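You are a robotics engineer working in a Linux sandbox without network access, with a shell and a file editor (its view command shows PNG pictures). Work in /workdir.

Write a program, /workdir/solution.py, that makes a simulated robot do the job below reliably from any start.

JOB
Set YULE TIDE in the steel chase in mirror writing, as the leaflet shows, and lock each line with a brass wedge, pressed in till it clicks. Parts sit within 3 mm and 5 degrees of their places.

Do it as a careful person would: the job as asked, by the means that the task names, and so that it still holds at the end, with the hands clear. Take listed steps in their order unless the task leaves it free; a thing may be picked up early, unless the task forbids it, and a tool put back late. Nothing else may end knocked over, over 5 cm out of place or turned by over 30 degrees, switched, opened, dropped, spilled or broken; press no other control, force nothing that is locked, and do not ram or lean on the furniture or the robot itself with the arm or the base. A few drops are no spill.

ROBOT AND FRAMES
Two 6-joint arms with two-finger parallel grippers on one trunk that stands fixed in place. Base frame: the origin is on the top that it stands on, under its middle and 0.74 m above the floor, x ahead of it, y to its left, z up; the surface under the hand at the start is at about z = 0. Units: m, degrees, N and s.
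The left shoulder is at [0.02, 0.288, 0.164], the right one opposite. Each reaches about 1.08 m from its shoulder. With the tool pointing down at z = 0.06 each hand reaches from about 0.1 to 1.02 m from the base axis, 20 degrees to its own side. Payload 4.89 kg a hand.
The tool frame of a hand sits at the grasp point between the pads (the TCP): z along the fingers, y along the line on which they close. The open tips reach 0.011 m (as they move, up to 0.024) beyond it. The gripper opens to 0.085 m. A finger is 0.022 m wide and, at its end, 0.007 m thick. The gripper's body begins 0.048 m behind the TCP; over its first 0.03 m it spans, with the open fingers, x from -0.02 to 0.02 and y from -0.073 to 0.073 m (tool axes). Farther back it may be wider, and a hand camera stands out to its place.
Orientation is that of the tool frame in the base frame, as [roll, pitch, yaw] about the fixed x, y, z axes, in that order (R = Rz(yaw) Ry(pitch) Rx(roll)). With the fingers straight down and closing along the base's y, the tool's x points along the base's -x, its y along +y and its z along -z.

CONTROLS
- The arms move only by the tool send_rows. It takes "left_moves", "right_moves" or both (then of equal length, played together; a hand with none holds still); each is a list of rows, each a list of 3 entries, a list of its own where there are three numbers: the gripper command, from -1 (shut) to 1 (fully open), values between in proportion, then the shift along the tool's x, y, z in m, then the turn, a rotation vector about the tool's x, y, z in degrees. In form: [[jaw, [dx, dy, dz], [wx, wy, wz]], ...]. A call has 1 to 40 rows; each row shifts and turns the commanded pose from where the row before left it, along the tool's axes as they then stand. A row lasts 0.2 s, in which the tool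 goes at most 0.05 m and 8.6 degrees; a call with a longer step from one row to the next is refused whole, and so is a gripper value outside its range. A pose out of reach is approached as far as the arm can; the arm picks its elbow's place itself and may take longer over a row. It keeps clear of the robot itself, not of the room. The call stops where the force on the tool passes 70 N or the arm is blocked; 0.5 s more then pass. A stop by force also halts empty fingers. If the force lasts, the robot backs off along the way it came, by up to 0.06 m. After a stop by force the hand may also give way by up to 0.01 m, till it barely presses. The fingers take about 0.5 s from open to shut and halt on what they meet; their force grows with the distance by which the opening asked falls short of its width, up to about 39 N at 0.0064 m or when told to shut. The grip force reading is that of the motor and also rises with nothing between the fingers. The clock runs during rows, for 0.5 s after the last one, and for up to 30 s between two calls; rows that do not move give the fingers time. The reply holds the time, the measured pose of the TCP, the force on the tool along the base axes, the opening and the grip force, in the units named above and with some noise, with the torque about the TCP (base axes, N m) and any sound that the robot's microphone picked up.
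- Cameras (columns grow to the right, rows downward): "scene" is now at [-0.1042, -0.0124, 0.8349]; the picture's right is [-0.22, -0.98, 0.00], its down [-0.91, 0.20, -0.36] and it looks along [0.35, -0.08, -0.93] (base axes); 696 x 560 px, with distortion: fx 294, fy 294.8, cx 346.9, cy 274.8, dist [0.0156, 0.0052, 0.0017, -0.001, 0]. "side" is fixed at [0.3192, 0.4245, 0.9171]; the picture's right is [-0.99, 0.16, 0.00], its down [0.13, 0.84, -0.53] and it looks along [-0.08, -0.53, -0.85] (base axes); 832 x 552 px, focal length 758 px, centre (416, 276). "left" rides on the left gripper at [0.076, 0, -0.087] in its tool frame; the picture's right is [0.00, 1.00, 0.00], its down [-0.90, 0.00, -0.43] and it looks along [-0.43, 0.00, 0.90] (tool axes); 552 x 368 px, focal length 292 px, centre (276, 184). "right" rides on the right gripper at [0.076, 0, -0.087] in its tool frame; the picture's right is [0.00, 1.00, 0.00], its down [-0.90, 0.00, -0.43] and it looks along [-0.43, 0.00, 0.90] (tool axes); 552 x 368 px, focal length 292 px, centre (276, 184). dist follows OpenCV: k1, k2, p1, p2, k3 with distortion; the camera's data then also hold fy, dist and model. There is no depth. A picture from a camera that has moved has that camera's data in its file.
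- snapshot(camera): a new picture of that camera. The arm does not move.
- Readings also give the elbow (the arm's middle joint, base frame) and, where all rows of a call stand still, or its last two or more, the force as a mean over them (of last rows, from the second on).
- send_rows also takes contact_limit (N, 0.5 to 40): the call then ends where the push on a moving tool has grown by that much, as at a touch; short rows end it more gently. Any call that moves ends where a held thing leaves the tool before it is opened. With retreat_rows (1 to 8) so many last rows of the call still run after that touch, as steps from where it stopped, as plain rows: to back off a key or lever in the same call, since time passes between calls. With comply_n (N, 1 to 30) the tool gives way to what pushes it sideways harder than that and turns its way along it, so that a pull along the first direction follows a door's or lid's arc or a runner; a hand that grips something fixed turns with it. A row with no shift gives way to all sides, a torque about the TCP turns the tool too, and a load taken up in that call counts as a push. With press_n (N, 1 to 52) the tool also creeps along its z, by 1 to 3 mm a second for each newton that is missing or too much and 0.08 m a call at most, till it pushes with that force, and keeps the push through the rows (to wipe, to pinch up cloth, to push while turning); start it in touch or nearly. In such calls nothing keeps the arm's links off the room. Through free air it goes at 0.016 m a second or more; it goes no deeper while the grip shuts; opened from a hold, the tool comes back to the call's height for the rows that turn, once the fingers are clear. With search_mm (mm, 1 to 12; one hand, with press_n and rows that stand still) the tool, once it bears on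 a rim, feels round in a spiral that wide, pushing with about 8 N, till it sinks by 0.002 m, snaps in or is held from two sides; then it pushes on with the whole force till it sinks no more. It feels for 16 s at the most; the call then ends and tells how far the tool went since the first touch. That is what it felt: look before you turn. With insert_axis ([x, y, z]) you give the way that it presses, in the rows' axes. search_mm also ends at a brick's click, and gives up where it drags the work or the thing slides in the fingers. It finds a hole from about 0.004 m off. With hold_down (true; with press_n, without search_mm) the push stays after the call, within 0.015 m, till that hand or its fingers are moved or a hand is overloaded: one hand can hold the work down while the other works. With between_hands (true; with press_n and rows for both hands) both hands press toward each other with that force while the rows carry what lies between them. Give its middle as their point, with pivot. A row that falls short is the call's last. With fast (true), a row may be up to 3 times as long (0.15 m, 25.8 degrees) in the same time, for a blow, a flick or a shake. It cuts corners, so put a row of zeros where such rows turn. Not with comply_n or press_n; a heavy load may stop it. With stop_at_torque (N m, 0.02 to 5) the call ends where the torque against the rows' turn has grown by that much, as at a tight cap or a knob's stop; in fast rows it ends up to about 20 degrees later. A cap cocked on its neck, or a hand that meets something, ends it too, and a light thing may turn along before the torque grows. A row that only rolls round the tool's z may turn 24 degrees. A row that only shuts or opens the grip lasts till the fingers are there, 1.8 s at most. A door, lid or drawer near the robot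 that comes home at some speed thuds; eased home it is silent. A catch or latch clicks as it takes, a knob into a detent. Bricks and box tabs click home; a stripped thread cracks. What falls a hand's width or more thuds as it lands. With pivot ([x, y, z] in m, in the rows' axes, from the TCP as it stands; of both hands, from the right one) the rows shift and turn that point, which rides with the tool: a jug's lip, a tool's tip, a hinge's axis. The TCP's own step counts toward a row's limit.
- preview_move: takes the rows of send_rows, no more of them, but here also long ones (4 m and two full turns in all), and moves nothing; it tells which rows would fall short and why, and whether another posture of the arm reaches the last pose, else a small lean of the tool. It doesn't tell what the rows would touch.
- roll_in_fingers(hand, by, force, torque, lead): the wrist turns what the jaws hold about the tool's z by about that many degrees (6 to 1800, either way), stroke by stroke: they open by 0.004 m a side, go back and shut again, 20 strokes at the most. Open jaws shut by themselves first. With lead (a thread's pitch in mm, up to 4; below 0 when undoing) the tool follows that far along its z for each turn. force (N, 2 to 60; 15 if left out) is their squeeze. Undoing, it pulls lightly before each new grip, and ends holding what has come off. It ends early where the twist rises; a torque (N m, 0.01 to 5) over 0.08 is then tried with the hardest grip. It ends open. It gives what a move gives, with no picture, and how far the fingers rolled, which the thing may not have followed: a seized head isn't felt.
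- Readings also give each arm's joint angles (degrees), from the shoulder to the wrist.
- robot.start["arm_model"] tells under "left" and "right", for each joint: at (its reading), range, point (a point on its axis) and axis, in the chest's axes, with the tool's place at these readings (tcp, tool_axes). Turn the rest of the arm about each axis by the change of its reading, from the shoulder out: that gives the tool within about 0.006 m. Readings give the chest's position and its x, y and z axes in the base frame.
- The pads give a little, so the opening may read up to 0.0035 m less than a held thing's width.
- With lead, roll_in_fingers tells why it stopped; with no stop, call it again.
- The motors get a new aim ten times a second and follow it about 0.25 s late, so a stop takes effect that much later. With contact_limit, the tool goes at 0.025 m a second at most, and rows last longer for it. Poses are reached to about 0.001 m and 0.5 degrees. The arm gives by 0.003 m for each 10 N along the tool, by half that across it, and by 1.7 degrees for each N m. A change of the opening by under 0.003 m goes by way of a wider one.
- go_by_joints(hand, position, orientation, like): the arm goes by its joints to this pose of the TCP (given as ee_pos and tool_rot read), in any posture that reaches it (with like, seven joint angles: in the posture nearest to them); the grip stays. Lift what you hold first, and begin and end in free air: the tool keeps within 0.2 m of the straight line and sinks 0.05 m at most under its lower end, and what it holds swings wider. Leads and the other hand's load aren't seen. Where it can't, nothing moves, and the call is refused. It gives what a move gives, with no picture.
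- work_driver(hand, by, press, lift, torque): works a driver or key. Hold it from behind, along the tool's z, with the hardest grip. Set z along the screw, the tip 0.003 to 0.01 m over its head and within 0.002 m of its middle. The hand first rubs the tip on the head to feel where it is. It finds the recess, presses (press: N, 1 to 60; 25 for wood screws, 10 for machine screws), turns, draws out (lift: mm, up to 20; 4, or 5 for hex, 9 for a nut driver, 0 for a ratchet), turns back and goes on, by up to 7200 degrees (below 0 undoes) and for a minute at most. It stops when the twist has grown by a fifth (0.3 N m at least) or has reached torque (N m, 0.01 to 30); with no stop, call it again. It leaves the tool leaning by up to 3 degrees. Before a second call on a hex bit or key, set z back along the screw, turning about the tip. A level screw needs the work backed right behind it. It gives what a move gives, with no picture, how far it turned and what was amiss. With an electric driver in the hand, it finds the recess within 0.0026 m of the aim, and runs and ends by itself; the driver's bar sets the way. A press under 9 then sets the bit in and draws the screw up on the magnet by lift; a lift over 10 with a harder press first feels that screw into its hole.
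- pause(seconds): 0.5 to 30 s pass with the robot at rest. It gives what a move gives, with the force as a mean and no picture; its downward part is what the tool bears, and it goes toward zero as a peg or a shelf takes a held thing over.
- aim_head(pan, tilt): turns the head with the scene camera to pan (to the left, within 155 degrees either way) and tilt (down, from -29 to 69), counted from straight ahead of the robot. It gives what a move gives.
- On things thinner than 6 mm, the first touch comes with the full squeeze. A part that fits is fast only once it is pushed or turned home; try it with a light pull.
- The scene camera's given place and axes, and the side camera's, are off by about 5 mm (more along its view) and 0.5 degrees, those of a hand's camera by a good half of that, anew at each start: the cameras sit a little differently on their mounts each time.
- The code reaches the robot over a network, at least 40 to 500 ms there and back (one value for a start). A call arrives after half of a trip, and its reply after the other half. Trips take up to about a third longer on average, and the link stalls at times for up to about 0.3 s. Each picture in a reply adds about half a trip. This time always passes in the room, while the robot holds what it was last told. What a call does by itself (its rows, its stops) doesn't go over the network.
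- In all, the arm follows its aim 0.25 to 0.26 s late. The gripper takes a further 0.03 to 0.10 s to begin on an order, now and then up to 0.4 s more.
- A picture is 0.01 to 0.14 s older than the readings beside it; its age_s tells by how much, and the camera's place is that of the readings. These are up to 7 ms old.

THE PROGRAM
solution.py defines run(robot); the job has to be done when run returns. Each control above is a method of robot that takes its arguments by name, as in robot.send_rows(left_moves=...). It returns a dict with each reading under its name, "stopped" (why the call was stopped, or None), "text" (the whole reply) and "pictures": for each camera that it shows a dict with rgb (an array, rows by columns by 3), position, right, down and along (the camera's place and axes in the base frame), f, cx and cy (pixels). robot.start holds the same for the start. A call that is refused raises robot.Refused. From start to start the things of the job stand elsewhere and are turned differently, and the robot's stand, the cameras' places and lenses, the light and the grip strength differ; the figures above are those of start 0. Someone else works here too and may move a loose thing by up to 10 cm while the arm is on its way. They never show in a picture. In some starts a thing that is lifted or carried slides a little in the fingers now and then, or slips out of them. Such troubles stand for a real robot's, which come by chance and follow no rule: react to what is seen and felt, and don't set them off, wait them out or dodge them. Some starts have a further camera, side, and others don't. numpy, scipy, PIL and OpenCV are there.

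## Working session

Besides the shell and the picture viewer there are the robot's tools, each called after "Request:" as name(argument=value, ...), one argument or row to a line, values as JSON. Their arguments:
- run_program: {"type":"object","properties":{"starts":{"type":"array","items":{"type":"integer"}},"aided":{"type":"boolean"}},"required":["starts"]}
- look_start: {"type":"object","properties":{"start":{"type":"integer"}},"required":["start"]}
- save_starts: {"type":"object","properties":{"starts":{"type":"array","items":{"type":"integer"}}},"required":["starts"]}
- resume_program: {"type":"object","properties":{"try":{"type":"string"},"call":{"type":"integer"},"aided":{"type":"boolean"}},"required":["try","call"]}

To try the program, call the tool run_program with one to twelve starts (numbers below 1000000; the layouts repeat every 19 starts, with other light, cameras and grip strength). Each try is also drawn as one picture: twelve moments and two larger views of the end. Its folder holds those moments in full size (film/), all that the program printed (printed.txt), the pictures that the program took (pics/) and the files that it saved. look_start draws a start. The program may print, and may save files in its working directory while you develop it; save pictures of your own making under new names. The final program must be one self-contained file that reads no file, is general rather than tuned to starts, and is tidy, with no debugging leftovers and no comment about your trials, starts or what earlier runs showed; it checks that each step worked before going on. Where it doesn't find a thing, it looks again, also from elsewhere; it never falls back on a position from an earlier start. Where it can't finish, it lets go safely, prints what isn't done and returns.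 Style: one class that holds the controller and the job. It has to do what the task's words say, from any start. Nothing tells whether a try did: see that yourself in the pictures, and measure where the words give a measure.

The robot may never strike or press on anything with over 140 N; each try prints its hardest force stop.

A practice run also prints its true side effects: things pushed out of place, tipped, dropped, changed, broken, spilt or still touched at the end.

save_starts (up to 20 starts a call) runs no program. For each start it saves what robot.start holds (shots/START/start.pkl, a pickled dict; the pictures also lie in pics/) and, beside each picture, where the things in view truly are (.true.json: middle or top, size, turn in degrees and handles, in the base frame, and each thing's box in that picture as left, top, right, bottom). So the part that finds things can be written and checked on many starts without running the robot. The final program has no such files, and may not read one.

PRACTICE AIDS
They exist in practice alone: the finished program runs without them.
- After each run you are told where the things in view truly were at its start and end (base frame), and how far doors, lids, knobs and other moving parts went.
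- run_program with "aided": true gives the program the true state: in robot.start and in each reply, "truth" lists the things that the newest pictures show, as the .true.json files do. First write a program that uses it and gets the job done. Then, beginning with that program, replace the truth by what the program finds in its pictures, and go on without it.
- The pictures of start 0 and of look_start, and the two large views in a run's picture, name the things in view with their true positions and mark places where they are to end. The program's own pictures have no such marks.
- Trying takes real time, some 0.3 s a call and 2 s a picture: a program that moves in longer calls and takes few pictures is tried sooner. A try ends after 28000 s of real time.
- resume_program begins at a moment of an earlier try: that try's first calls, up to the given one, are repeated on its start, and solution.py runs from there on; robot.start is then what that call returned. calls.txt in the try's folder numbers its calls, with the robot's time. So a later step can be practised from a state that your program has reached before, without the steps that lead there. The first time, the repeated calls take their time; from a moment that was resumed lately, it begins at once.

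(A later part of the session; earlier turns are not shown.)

```bash
cd /workdir/dev; ls -la . parts; cat parts/00_head.py parts/10_geometry.py parts/20_robot.py
```

```text
.:
total 144
drwxr-xr-x 4 agent agent 4096 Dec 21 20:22 .
drwxr-xr-x 8 agent agent 4096 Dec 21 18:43 ..
drwxr-xr-x 2 agent agent 4096 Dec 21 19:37 __pycache__
-rwxr-xr-x 1 agent agent  342 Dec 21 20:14 all.sh
-rw-r--r-- 1 agent agent 3380 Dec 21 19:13 base.py
-rw-r--r-- 1 agent agent 7911 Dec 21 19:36 collect.py
-rw-r--r-- 1 agent agent  929 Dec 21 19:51 data.py
-rw-r--r-- 1 agent agent 1024 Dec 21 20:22 e1.py
-rw-r--r-- 1 agent agent 1318 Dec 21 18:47 geo.py
-rw-r--r-- 1 agent agent 1373 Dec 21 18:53 kin.py
-rw-r--r-- 1 agent agent 1747 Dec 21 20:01 lib.py
-rw-r--r-- 1 agent agent  512 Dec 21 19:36 logged.py
-rw-r--r-- 1 agent agent  717 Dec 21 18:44 m.py
-rw-r--r-- 1 agent agent  384 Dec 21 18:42 mont.py
drwxr-xr-x 2 agent agent 4096 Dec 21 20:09 parts
-rw-r--r-- 1 agent agent  564 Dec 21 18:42 summ.py
-rw-r--r-- 1 agent agent  431 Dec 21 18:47 t1.py
-rw-r--r-- 1 agent agent  628 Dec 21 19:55 t10.py
-rw-r--r-- 1 agent agent  602 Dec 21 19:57 t11.py
-rw-r--r-- 1 agent agent 1311 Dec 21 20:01 t12.py
-rw-r--r-- 1 agent agent  933 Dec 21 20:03 t13.py
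-rw-r--r-- 1 agent agent  296 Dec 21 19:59 t14.py
-rw-r--r-- 1 agent agent 1625 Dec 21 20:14 t15.py
-rw-r--r-- 1 agent agent 1091 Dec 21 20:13 t16.py
-rw-r--r-- 1 agent agent 1591 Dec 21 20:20 t17.py
-rw-r--r-- 1 agent agent 4144 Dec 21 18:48 t2.py
-rw-r--r-- 1 agent agent  670 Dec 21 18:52 t3.py
-rw-r--r-- 1 agent agent 1006 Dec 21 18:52 t4.py
-rw-r--r-- 1 agent agent 2260 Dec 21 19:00 t5.py
-rw-r--r-- 1 agent agent 1277 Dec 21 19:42 t6.py
-rw-r--r-- 1 agent agent 2713 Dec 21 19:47 t7.py
-rw-r--r-- 1 agent agent  847 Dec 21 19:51 t8.py
-rw-r--r-- 1 agent agent  680 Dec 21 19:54 t9.py
-rw-r--r-- 1 agent agent  411 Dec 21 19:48 v1.py

parts:
total 52
drwxr-xr-x 2 agent agent  4096 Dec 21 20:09 .
drwxr-xr-x 4 agent agent  4096 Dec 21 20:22 ..
-rw-r--r-- 1 agent agent   367 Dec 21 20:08 00_head.py
-rw-r--r-- 1 agent agent  3161 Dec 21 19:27 10_geometry.py
-rw-r--r-- 1 agent agent  3634 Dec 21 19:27 20_robot.py
-rw-r--r-- 1 agent agent  4627 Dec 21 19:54 30_shapes.py
-rw-r--r-- 1 agent agent 13954 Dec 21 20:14 40_vision.py
-rw-r--r-- 1 agent agent  4516 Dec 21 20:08 50_room.py
"""Sets YULE TIDE in the chase in mirror writing and locks each line with a brass wedge."""

from itertools import product
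from types import SimpleNamespace

import cv2
import numpy as np
from numpy.linalg import inv
from scipy import ndimage
from scipy.optimize import least_squares
from scipy.spatial import ConvexHull
from scipy.spatial.transform import Rotation

# ---------------------------------------------------------------- geometry

X, Y, Z = np.eye(3)
DOWN = np.diag([-1.0, 1.0, -1.0])


def unit(v):
    return v / np.maximum(np.linalg.norm(v, axis=-1, keepdims=True), 1e-12)


def dot(a, b):
    return (a * b).sum(-1)


def grid(*axes):
    """All combinations of the values, one a row."""
    return np.stack(np.meshgrid(*axes, indexing="ij"), -1).reshape(-1, len(axes))


def shift(offset):
    """The 4 x 4 pose (or stack of poses) that moves by offset."""
    offset = np.asarray(offset, float)
    pose = np.tile(np.eye(4), offset.shape[:-1] + (1, 1))
    pose[..., :3, 3] = offset
    return pose


def turn(axis, degrees=1.0):
    """The pose (or stack of poses) that turns by the rotation vector axis * degrees."""
    vector = np.asarray(axis, float) * np.asarray(degrees, float)[..., None]
    pose = shift(np.zeros(vector.shape))
    matrices = Rotation.from_rotvec(vector.reshape(-1, 3), degrees=True).as_matrix()
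    pose[..., :3, :3] = matrices.reshape(vector.shape + (3,))
    return pose


def frame(x, y, z, origin=(0, 0, 0)):
    pose = shift(origin)
    pose[:3, :3] = Rotation.from_matrix(np.column_stack([x, y, z])).as_matrix()
    return pose


def swing(a, b):
    """The shortest rotation vector, in degrees, that takes direction a to direction b."""
    axis = np.cross(a, b)
    return unit(axis) * np.degrees(np.arctan2(np.linalg.norm(axis), a @ b))


def rotation_of(pose):
    return Rotation.from_matrix(pose[..., :3, :3]).as_rotvec(degrees=True)


def place(pose, points):
    """Points (n, 3) given in the pose or poses, in the frame that those are given in."""
    return points @ np.swapaxes(pose[..., :3, :3], -1, -2) + pose[..., None, :3, 3]


def pointing_down(yaw, pitch=0.0):
    """A tool whose camera faces along yaw; a negative pitch makes the camera look steeper."""
    return turn(Z, yaw) @ turn(Y, 180.0 - np.asarray(pitch, float))


def glide(start, goal, long_way=False, step=0.045):
    """Poses along the straight line from start to goal, no more than a row apart."""
    lean = swing(start[:3, 2], goal[:3, 2])
    roll = rotation_of(inv(turn(lean) @ start) @ goal)[2]
    if long_way:
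        roll -= np.copysign(360, roll)
    line = goal[:3, 3] - start[:3, 3]
    rows = max(np.linalg.norm(line) / step, np.hypot(np.linalg.norm(lean), roll) / 7, 1)
    share = np.linspace(0, 1, int(np.ceil(rows)) + 1)[1:]
    poses = turn(lean, share) @ start @ turn(Z, roll * share)
    poses[:, :3, 3] = start[:3, 3] + share[:, None] * line
    return poses


def box_distance(points, pose, low, high):
    """Signed distance from the box low..high that stands at pose."""
    local = (points - pose[:3, 3]) @ pose[:3, :3]
    out = np.maximum(low - local, local - high)
    return np.linalg.norm(np.maximum(out, 0), axis=-1) + np.minimum(out.max(-1), 0)


def rod_distance(points, a, b):
    """Distance of points (..., n, 3) from the rod or rods a..b (..., 3)."""
    along, offset = (b - a)[..., None, :], points - a[..., None, :]
    share = np.clip(dot(offset, along) / dot(along, along), 0, 1)
    return np.linalg.norm(offset - share[..., None] * along, axis=-1)


# ---------------------------------------------------------------- the robot's own shape

SIDE = {"left": 1, "right": -1}
OTHER = {"left": "right", "right": "left"}
OPEN = 0.085
CAMERA = frame((0, 1, 0), (-0.903, 0, -0.43), (-0.43, 0, 0.903), (0.076, 0, -0.087))
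HEAD_POLE = [((0, 0, 0), (0, 0, 0.06), 0.05), ((-0.08, 0, 0.08), (0.045, 0, 0.08), 0.022),
             ((0, 0, 0.08), (-0.12, 0, 0.85), 0.015)]


def tip_reach(opening):
    """How far the fingertips stand out beyond the TCP."""
    return np.sqrt(0.0575 ** 2 - (0.037 - (OPEN - opening) / 2) ** 2) - 0.033


def finger_balls(opening):
    """Balls (x, y, z, radius) in the tool frame that fill the finger on the +y side."""
    pad = grid([-0.007, 0, 0.007], [0.004], -np.arange(0.004, 0.035, 0.006), [0.004])
    corners = grid([-0.011, 0, 0.011], [0, 0.0075], [0], [0])
    back = grid([-0.007, 0.007], [0.009], [-0.027, -0.037], [0.007])
    joints = np.vstack([grid([-0.012, 0, 0.012], [0.006], [-0.047], [0.008]),
                        grid([-0.005, 0.005], [0.022], [-0.05], [0.01])])
    return np.vstack([pad, corners, back, joints]) + [0, opening / 2, tip_reach(opening), 0]


def hand_balls(opening):
    """Balls in the tool frame that fill the fingers, the gripper's body and its camera."""
    links = np.vstack([grid([-0.007, 0.007], [0.01, 0.03], [-0.06], [0.013]),
                       grid([0], [0.047 + opening / 8], [-0.055, -0.07, -0.088], [0.015]),
                       grid([-0.02, 0.02], [0.02], [-0.1], [0.02])])
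    half = np.vstack([finger_balls(opening), links])
    middle = [(0, 0, -0.13, 0.042), (0, 0, -0.17, 0.042), (0, 0, -0.21, 0.045),
              (0.055, 0, -0.11, 0.02), (0.085, 0, -0.105, 0.026)]
    return np.vstack([half, half * [1, -1, 1, 1], middle])


def arm_shape(hand, tools):
    """The arm's links as rods (a, b, radius) at these tool poses, the last joint's angle,
    and whether the arm's usual posture reaches them."""
    mirror = np.array([1, -SIDE[hand], 1])
    base = np.array([0.06, -0.42, 0.164])
    x, z, tcp = (tools[..., :3, column] * mirror for column in (0, 2, 3))
    wrist = tcp - 0.242 * z
    to_wrist = wrist - base
    radius = np.hypot(to_wrist[..., 0], to_wrist[..., 1])
    pan = np.arctan2(to_wrist[..., 1], to_wrist[..., 0]) - np.arcsin(np.minimum(0.134 / radius, 1))
    ahead = np.stack([np.cos(pan), np.sin(pan), 0 * pan], -1)
    across = np.cross(Z, ahead)
    neck = unit(np.cross(z, across))
    end = to_wrist - 0.1 * neck - 0.134 * across
    bend = (dot(end, end) - 0.425 ** 2 - 0.392 ** 2) / (2 * 0.425 * 0.392)
    angle = np.arccos(np.clip(bend, -1, 1))
    lift = (np.arctan2(dot(end, ahead), end[..., 2])
            - np.arctan2(0.392 * np.sin(angle), 0.425 + 0.392 * np.cos(angle)))[..., None]
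    elbow = base + 0.425 * (np.sin(lift) * ahead + np.cos(lift) * Z)
    roll = np.degrees(np.arctan2(dot(np.cross(neck, -x), z), -dot(x, neck)))
    rods = {"base": (base * [1, 1, 0], base, 0.065),
            "shoulder": (base, base + 0.158 * across, 0.06),
            "upper arm": (base + 0.138 * across, elbow + 0.138 * across, 0.05),
            "elbow": (elbow + 0.138 * across, elbow, 0.058),
            "forearm": (elbow, base + end, 0.04),
            "wrist": (base + end - 0.015 * across, wrist - 0.1 * neck, 0.042),
            "neck": (wrist - 0.1 * neck, wrist, 0.042),
            "hand": (wrist - 0.02 * z, tcp, 0.045)}
    reached = ((radius > 0.17) & (-0.85 < bend) & (bend < 0.93) & (np.abs(roll) < 168)
               & (np.abs(dot(z, across)) < 0.9))
    return {name: (a * mirror, b * mirror, r) for name, (a, b, r) in rods.items()}, roll, reached
```

```bash
cd /workdir/dev; cat parts/30_shapes.py parts/40_vision.py
```

```text
# ---------------------------------------------------------------- the shapes of the things

MAT_TOP, CHASE_FLOOR, CHASE_TOP = 0.009, 0.012, 0.022
WEDGE = "wedge"
# Each line as it is set, from the chase's right end to its left: the middle of its pocket
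# (toward the red triangle), half the pocket's length and the parts.
LINES = [(0.034, 0.0657, ("Y", "U", "L", "E", WEDGE)),
         (-0.034, 0.0607, ("T", "I", "D", "E", WEDGE))]
# Each block's width, then the outline of its mirrored letter and of any hole in it, in mm.
LETTERS = {
    "Y": (32, "12.6 17 5 17 -2.2 3 -9.8 17 -12.6 17 -3.6 -2 -3.6 -17 3.6 -17 3.6 -2"),
    "U": (31, "12.5 17 5 17 5 -6.5 2.4 -10.8 -1.6 -12.8 -5.6 -12 -9.6 -7.5 -9.8 17 -12.5 17 "
              "-12.5 -6.5 -8.5 -14 -2.5 -17 3 -17 8.5 -14 12.5 -6.5"),
    "L": (24, "8.7 17 1.3 17 1.3 -14.2 -8.7 -14.2 -8.7 -17 8.7 -17"),
    "E": (27, "10.2 17 -10.2 17 -10.2 14.2 2.8 14.2 2.8 6.9 -6.2 6.9 -6.2 4.1 2.8 4.1 "
              "2.8 -14.2 -10.2 -14.2 -10.2 -17 10.2 -17"),
    "T": (30, "11.7 17 -11.7 17 -11.7 14.2 -3.7 14.2 -3.7 -17 3.7 -17 3.7 14.2 11.7 14.2"),
    "I": (14, "3.7 17 -3.7 17 -3.7 -17 3.7 -17"),
    "D": (34, "14 17 3.5 17 -6.5 13.5 -11.5 9 -14 3.3 -14 -3.3 -11.5 -9 -6.5 -13.5 3.5 -17 14 -17",
          "6.5 14.2 6.5 -14.2 0 -13.3 -7 -9.5 -11.2 -2.5 -11.2 2.5 -7 9.5 0 13.3"),
    "V": (35, "14.2 17 6.8 17 -2.2 -7 -11.6 17 -14.2 17 -2 -17 3.9 -17"),
    "F": (26, "9.5 17 -9.5 17 -9.5 14.2 2.1 14.2 2.1 6.9 -6.2 6.9 -6.2 4.1 2.1 4.1 2.1 -17 9.5 -17"),
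    "P": (28, "11 17 -0.2 17 -5.2 15.3 -9.2 12.4 -11.2 7.7 -9.2 1.7 3.6 -4.9 3.6 -17 11 -17",
          "3.6 14.2 3.6 -0.5 0 0.3 -6.4 3.4 -8.4 7.6 -6.8 10.7 -2.4 13.5"),
}


def rectangle(left, right, low, high):
    return np.array([(left, low), (right, low), (right, high), (left, high)], float)


def prism(outline, bottom, top, weights, spacing=3.5, pose=np.eye(4)):
    """Samples along the edges of an upright prism (mm, its outline running anticlockwise).
    Each row holds a point, the stretch of edge that it stands for, the normals of the faces to
    the left and right of that, and the weights of the evidence that counts there."""
    corners = np.column_stack([outline, 0 * outline[:, 0]])
    sides = np.roll(corners, -1, 0) - corners
    walls = unit(np.cross(sides, Z))
    edges = []
    for corner, side, wall, before in zip(corners, sides, walls, np.roll(walls, 1, 0)):
        edges += [(corner + top * Z, side, Z, wall), (corner + bottom * Z, side, wall, -Z)]
        if top - bottom > 5:
            edges.append((corner + bottom * Z, (top - bottom) * Z, before, wall))
    rows = []
    for start, side, left, right in edges:
        count = int(np.ceil(np.linalg.norm(side) / spacing))
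        for share in (np.arange(count) + 0.5) / count:
            vectors = np.array([(start + share * side) / 1000, side / count / 1000, left, right])
            rows.append(np.r_[(vectors @ pose[:3, :3].T).ravel(), weights])
    return np.array(rows, np.float32)


def make_shapes():
    """Each thing's half size, the colour that marks it and its edges, about its middle (the
    chase: about the table under its middle). x runs along a line of type, y up the letters."""
    plain, marked, both = (1, 0.5, 0), (0, 0, 1), (0.6, 0.5, 0.6)   # outline, crease, colour
    shapes = {}
    for letter, (width, *outlines) in LETTERS.items():
        edges = [prism(rectangle(-width / 2, width / 2, -21, 21), -11.5, 8.5, plain, 6)]
        edges += [prism(np.array(outline.split(), float).reshape(-1, 2), 8.5, 11.5, marked, 6)
                  for outline in outlines]
        shapes[letter] = SimpleNamespace(half=np.array([width / 2000, 0.021, 0.0115]),
                                         colour="ink", edges=np.vstack(edges))
    profile = np.array([(6, -9.5), (8, -1), (8, 9.5), (-8, 9.5), (-8, -1), (-6, -9.5)])
    shapes[WEDGE] = SimpleNamespace(half=np.array([0.008, 0.0208, 0.0095]), colour="brass",
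                                    edges=prism(profile, -20.8, 20.8, both, 5, turn(X, 90)))
    top, floor = CHASE_TOP * 1000, CHASE_FLOOR * 1000
    edges = [prism(rectangle(-88, 88, -72, 72), MAT_TOP * 1000, top, plain, 12),
             prism(np.array([(-14, 58), (14, 58), (0, 70)]), top, top, marked, 6)]
    for middle, half, _ in LINES:
        pocket = rectangle(-half, half, middle - 0.0213, middle + 0.0213) * 1000
        edges.append(prism(pocket[::-1], floor, top, plain, 8))
    shapes["chase"] = SimpleNamespace(half=np.array([0.088, 0.072, CHASE_TOP]), colour="red",
                                      edges=np.vstack(edges))
    return shapes


SHAPES = make_shapes()


# ---------------------------------------------------------------- pictures

MAT_COLOUR = np.array([65, 100, 83], np.float32)


def blur(image, sigma):
    return cv2.GaussianBlur(image, (0, 0), sigma)


def ramp(values, low, high):
    return np.clip((values - low) / (high - low), 0, 1)


def white_balance(rgb):
    """Gains that give the green mat its usual colour, or None if too little of it shows."""
    pixels, gains = blur(rgb, 2)[::3, ::3].reshape(-1, 3), np.ones(3, np.float32)
    for _ in range(3):
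        red, green, blue = (pixels * gains).T
        mat = pixels[(green > 1.15 * red) & (green > 1.03 * blue) & (green > 40)]
        if len(mat) < 1500:
            return None
        gains = MAT_COLOUR / np.median(mat, 0).astype(np.float32)
    return gains


def project(view, points):
    """Pixels and depths of points."""
    local = place(inv(view.camera), points) @ view.lens.T
    return local[:, :2] / np.maximum(local[:, 2:], 1e-3), local[:, 2]


def make_view(picture, gains, balls):
    """A picture with its camera, and with what the balls hide marked as blind."""
    view = SimpleNamespace(
        rgb=picture["rgb"], gains=gains, clear=np.ones(picture["rgb"].shape[:2], np.uint8),
        camera=frame(picture["right"], picture["down"], picture["along"], picture["position"]),
        lens=np.array([[picture["f"], 0, picture["cx"] - 0.5],
                       [0, picture["f"], picture["cy"] - 0.5], [0, 0, 1]]))
    pixels, depths = project(view, balls[:, :3])
    for pixel, depth, ball in zip(pixels, depths, balls):
        if depth > 1.2 * ball[3] + 0.01 and np.abs(pixel).max() < 2000:
            slant = np.linalg.norm(ball[:3] - view.camera[:3, 3]) / depth
            size = picture["f"] * ball[3] / depth * min(slant, 1.3)
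            cv2.circle(view.clear, tuple(int(p) for p in pixel), int(size) + 5, 0, -1)
    return view


def colours(rgb, gains):
    """How much each pixel looks like the things that are looked for, and the picture with the
    mat's ruling taken out."""
    rgb = rgb.astype(np.float32)
    glare = ramp(np.minimum(rgb[..., 0], rgb[..., 1]), 244, 252)
    rgb = rgb * gains
    unruled = cv2.morphologyEx(rgb, cv2.MORPH_OPEN, np.ones((7, 7)))
    on_mat = (ramp(unruled[..., 1] / (unruled[..., 0] + 1), 1.06, 1.2)
              * ramp(unruled[..., 1] / (unruled[..., 2] + 1), 0.98, 1.05)
              * ramp(rgb[..., 1] / (rgb[..., 0] + 1), 0.98, 1.08))
    rgb = rgb + on_mat[..., None] * (0.8 * MAT_COLOUR - rgb)
    red, green, blue = np.moveaxis(rgb + 8, -1, 0)
    yellow = np.log(green / blue)
    return SimpleNamespace(
        picture=np.dstack([np.log(green + 15), 1.5 * np.log(red / green), 1.5 * yellow]),
        ink=(blue - red) / 80, red=ramp(red / green, 1.2, 1.8),
        brass=np.maximum(np.clip(yellow, 0.25, 0.9), 0.9 * glare), mat=on_mat,
        ground=(on_mat > 0.3) | ((blur(yellow, 1) > 0.17) & (red < 1.5 * green)))


def slopes(image):
    return cv2.Scharr(image, -1, 1, 0) / 32, cv2.Scharr(image, -1, 0, 1) / 32


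def patches(views, centre, radius, pitch=0.0007, most=None):
    """Squares of the best views, all of one scale and looking straight at centre."""
    size, found = 2 * int(radius / pitch), []
    for view in views:
        ray = centre - view.camera[:3, 3]
        camera = turn(swing(view.camera[:3, 2], ray)) @ view.camera
        camera[:3, 3] = view.camera[:3, 3]
        focal = np.linalg.norm(ray) / pitch
        lens = np.array([[focal, 0, size / 2], [0, focal, size / 2], [0, 0, 1]])
        warp = lens @ camera[:3, :3].T @ view.camera[:3, :3] @ inv(view.lens)
        clear = cv2.warpPerspective(view.clear, warp, (size, size), flags=cv2.INTER_NEAREST)
        share = clear[size // 4:-size // 4, size // 4:-size // 4].mean()
        if ray @ view.camera[:3, 2] > 0 and share > 0.3:
            found.append(SimpleNamespace(
                view=view, camera=camera, focal=focal, pitch=pitch, warp=warp, maps={},
                clear=clear.astype(np.float32), worth=(share * camera[2, 2]) ** 2 / focal))
    found = sorted(found, key=lambda patch: -patch.worth)[:most]
    for patch in found:
        patch.rgb = rgb = cv2.warpPerspective(patch.view.rgb, patch.warp, (size, size), flags=cv2.INTER_CUBIC,
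                                  borderMode=cv2.BORDER_REPLICATE)
        patch.colours = colours(rgb, patch.view.gains)
    return found


def edge_maps(patch, colour, spread=0):
    """Per pixel: the way across any edge (its angle doubled), and the way in which the colour
    grows; both are about 1 long on a clear edge."""
    if (colour, spread) not in patch.maps:
        gx, gy = slopes(blur(patch.colours.picture, 0.8))
        energy = (gx ** 2 + gy ** 2).sum(-1)
        scale = np.sqrt(energy * (2 * blur(energy, 3) + 0.012 ** 2)) + 0.004 ** 2
        cx, cy = slopes(blur(getattr(patch.colours, colour), 0.8))
        norm = np.sqrt(2 * blur(cx ** 2 + cy ** 2, 3) + 0.04 ** 2)
        maps = np.dstack([(gx ** 2 - gy ** 2).sum(-1) / scale, 2 * (gx * gy).sum(-1) / scale,
                          cx / norm, cy / norm]).astype(np.float32) * patch.clear[..., None]
        patch.maps[colour, spread] = blur(maps, spread) if spread else maps
    return patch.maps[colour, spread]


def outlines(name, poses, patch):
    """The edge samples that the patch would show of the thing at each pose: whose they are,
    their pixels and normals there, what counts as evidence, and how they move with the pose."""
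    shape = SHAPES[name]
    points, stretches, lefts, rights, weights = np.split(shape.edges, 5, axis=1)
    local = (inv(patch.camera) @ poses).astype(np.float32)
    eye = inv(local)[:, :3, 3]
    left, right = (np.float32(eye @ faces.T > dot(points, faces)) for faces in (lefts, rights))
    plain = np.where(left == right, left * weights[:, 1], weights[:, 0])
    signed = (left - right) * weights[:, 2] * ((eye[:, 2:] > 0) | (shape.colour != "ink"))
    owner, sample = np.nonzero(plain + np.abs(signed))
    plain, signed = plain[owner, sample], signed[owner, sample]
    arms, along = ((v @ local[:, :3, :3].swapaxes(1, 2))[owner, sample] for v in (points, stretches))
    spots = arms + local[owner, :3, 3]
    rays = spots[:, :2] / spots[:, 2:]
    dx, dy = (along[:, :2] - rays * along[:, 2:]).T
    length = np.hypot(dx, dy) + 1e-9
    nx, ny = dy / length, -dx / length
    pixels = (rays * patch.focal + len(patch.clear) / 2).astype(np.float32)
    normals = np.column_stack([nx, ny])
    pull = np.column_stack([normals, -dot(normals, rays)]) * patch.focal / spots[:, 2:]
    worth = plain + np.abs(signed)
    signs = np.column_stack([plain * (nx * nx - ny * ny), plain * 2 * nx * ny, signed * nx, signed * ny])
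    return SimpleNamespace(
        owner=owner, pixels=pixels, normals=normals, signs=(signs / worth[:, None]).astype(np.float32),
        length=length * worth * cv2.remap(patch.clear, pixels[None], None, cv2.INTER_NEAREST)[0],
        pull=pull @ patch.camera[:3, :3].T, arms=arms @ patch.camera[:3, :3].T)


def response(edges, maps, offsets):
    """How well the maps bear out each edge sample, at each of these offsets in pixels."""
    u, v = (edges.pixels[:, i, None] + offsets[..., i].astype(np.float32) for i in (0, 1))
    values = cv2.remap(maps, u, v, cv2.INTER_LINEAR)
    return sum(values[..., i] * edges.signs[:, i, None] for i in range(4))


def scan(name, poses, shifts, seen, most):
    """The likeliest of these poses, each moved by the best of the shifts."""
    merits = np.zeros((len(poses), len(shifts)))
    for patch in seen:
        edges = outlines(name, poses, patch)
        offsets = shifts @ patch.camera[:3, :2] / patch.pitch
        found = response(edges, edge_maps(patch, SHAPES[name].colour, 2.5), offsets)
        merits += ((edges.owner == np.arange(len(poses))[:, None]) * edges.length) @ (found - 0.06)
    best = np.argsort(-merits.max(1))[:most]
    return shift(shifts[merits.argmax(1)[best]]) @ poses[best], merits.max(1)[best]


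def nudge(poses, steps):
    """The poses shifted and turned (m, degrees) about their own origins."""
    moved = turn(steps[..., 3:]) @ poses
    moved[..., :3, 3] = poses[..., :3, 3] + steps[..., :3]
    return moved


def refine(name, starts, seen, doubt, windows=(4, 3, 3, 2, 2, 1.5, 1.5)):
    """Draws the thing's edges onto those in the patches, from each start; gives the best fit.
    doubt tells how far it may shift and turn: six widths, or six such steps as rows."""
    freedom = np.diag(doubt) if np.ndim(doubt) == 1 else doubt
    moves, poses = np.zeros((len(starts), 6)), starts
    for window in windows:
        reach = np.linspace(-2, 2, 2 * int(1.5 * window) + 3) * window
        stiffness, force = np.tile(np.eye(6), (len(starts), 1, 1)), -moves
        found, shown = np.zeros((2, len(starts)))
        for patch in seen:
            edges = outlines(name, poses, patch)
            strength = response(edges, edge_maps(patch, SHAPES[name].colour),
                                reach[:, None] * edges.normals[:, None])
            peaks = np.maximum(strength, 0) ** 3 * np.exp(-0.5 * (reach / window) ** 2)
            miss = peaks @ reach / (peaks.sum(1) + 1e-6)
            levers = np.hstack([edges.pull, np.radians(np.cross(edges.arms, edges.pull))]) @ freedom.T
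            owned = (edges.owner == np.arange(len(starts))[:, None]) * edges.length
            weighted = (owned * np.sqrt(peaks.max(1)) / (0.002 * window ** 2))[:, None] * levers.T
            stiffness, force = stiffness + weighted @ levers, force + weighted @ miss
            found, shown = found + owned @ strength[:, len(reach) // 2], shown + owned.sum(1)
        moves = moves + np.linalg.solve(stiffness, force[..., None])[..., 0]
        poses = nudge(starts, moves @ freedom)
    best = np.argmax(found - 0.3 * shown)
    return SimpleNamespace(name=name, pose=poses[best], merit=found[best] - 0.3 * shown[best],
                           quality=found[best] / (shown[best] + 0.03), shown=shown[best])


def ground_point(view, pixels, height):
    """Where the rays through pixels pass this height."""
    rays = np.column_stack([pixels, np.ones(len(pixels))]) @ inv(view.lens).T @ view.camera[:3, :3].T
    return view.camera[:3, 3] + rays * (height - view.camera[2, 3]) / rays[:, 2:]


def square(reach, step):
    """Level shifts up to reach either way."""
    steps = np.arange(-round(reach / step), round(reach / step) + 1) * step
    return grid(steps, steps, [0])


def find_chase(views):
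    """Tries each small red mark as the chase's triangle."""
    fits = []
    for view in views:
        red = colours(view.rgb, view.gains).red * view.clear > 0.5
        _, _, boxes, middles = cv2.connectedComponentsWithStats(red.astype(np.uint8))
        for mark in ground_point(view, middles[(boxes[:, 4] > 25) & (boxes[:, 4] < 600)], CHASE_TOP):
            seen = patches([view], mark, 0.18, 0.0015)
            poses = shift(mark * [1, 1, 0]) @ turn(Z, np.arange(0, 360, 4)) @ shift(-0.062 * Y)
            starts = scan("chase", poses, square(0.003, 0.003), seen, 2)[0]
            fits.append(refine("chase", starts, seen, (0.005, 0.005, 0, 0, 0, 3)))
    return max((fit for fit in fits if fit.quality > 0.65), key=lambda fit: fit.merit, default=None)


def calibrate(views, chase):
    """The chase's pose and each camera's true place on its mount, from views of the chase."""
    corners = grid([-0.07, 0.07], [-0.06, 0.06], [CHASE_TOP])
    sightings = []
    for view in views:
        seen = patches([view], chase[:3, 3], 0.13, 0.0009)
        fit = refine("chase", chase[None], seen, (0.005,) * 3 + (0.5,) * 3, (6, 5, 4, 3, 2, 2, 1.5, 1.5, 1.5))
        if fit.quality > 0.7 and fit.shown > 0.9:
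            sightings.append((view, project(view, place(fit.pose, corners))[0], fit))

    def unpack(x):
        mounts = {hand: shift(y[:3] / 1000) @ turn(y[3:]) for hand, y in zip(SIDE, x[3:].reshape(2, 6))}
        return chase @ shift([x[0] / 1000, x[1] / 1000, 0]) @ turn(Z, x[2]), mounts

    def errors(x):
        pose, mounts = unpack(x)
        misses = [project(SimpleNamespace(camera=view.camera @ mounts[view.hand], lens=view.lens),
                          place(pose, corners))[0] - pixels for view, pixels, _ in sightings]
        return np.r_[np.ravel(misses) / 0.3, x[3:] / np.tile([3, 3, 3, 0.3, 0.3, 0.3], 2)]

    r = least_squares(errors, np.zeros(15), loss="soft_l1")
    return unpack(r.x) + (r, sightings)


LYING_FLAT = (0.004, 0.004, 0, 0, 0, 8)
LYING_ANYHOW = (0.004, 0.004, 0.003, 8, 8, 8)
UPRIGHT = [np.eye(4)]
FALLEN = [turn(Y, 90), turn(Y, -90), turn(Y, 180), turn(X, 90), turn(X, -90)]


def depth_below(name, pose):
    """How far the thing reaches below its middle."""
    return np.abs(pose[..., 2, :3]) @ SHAPES[name].half


def recognise(spot, seen, mat, names, attitudes):
    """Fits of these things, lying in these attitudes, near a spot: flat on the mat or the table,
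    or askew across the mat's edge."""
    edge, *beside = box_distance(spot + 1e-4 * np.array([0 * X, X, Y]), mat.pose, -mat.half - Z, mat.half + Z)
    askew = turn(unit(np.cross(Z, [*(beside - edge), 0])), 20)
    rests = [(np.eye(4), MAT_TOP, LYING_FLAT, edge < 0.012), (np.eye(4), 0, LYING_FLAT, edge > -0.003),
             (askew, 0.007, LYING_ANYHOW, -0.012 < edge < 0.03)]
    trials = []
    for name, attitude, (slope, level, doubt, possible) in product(names, attitudes, rests):
        if possible:
            middle = shift([*spot[:2], level + depth_below(name, attitude)])
            poses = middle @ slope @ turn(Z, np.arange(0, 360, 12)) @ attitude
            starts, merits = scan(name, poses, square(0.018, 0.0036), seen[:2], 4)
            trials.append((merits[0], name, starts, doubt))
    trials.sort(key=lambda trial: -trial[0])
    fits = [refine(name, starts, seen, doubt) for _, name, starts, doubt in trials[:8]]
    for fit, (_, _, _, doubt) in zip(fits, trials):
        fit.merit *= 1 if doubt is LYING_FLAT else 0.9
    return fits
```

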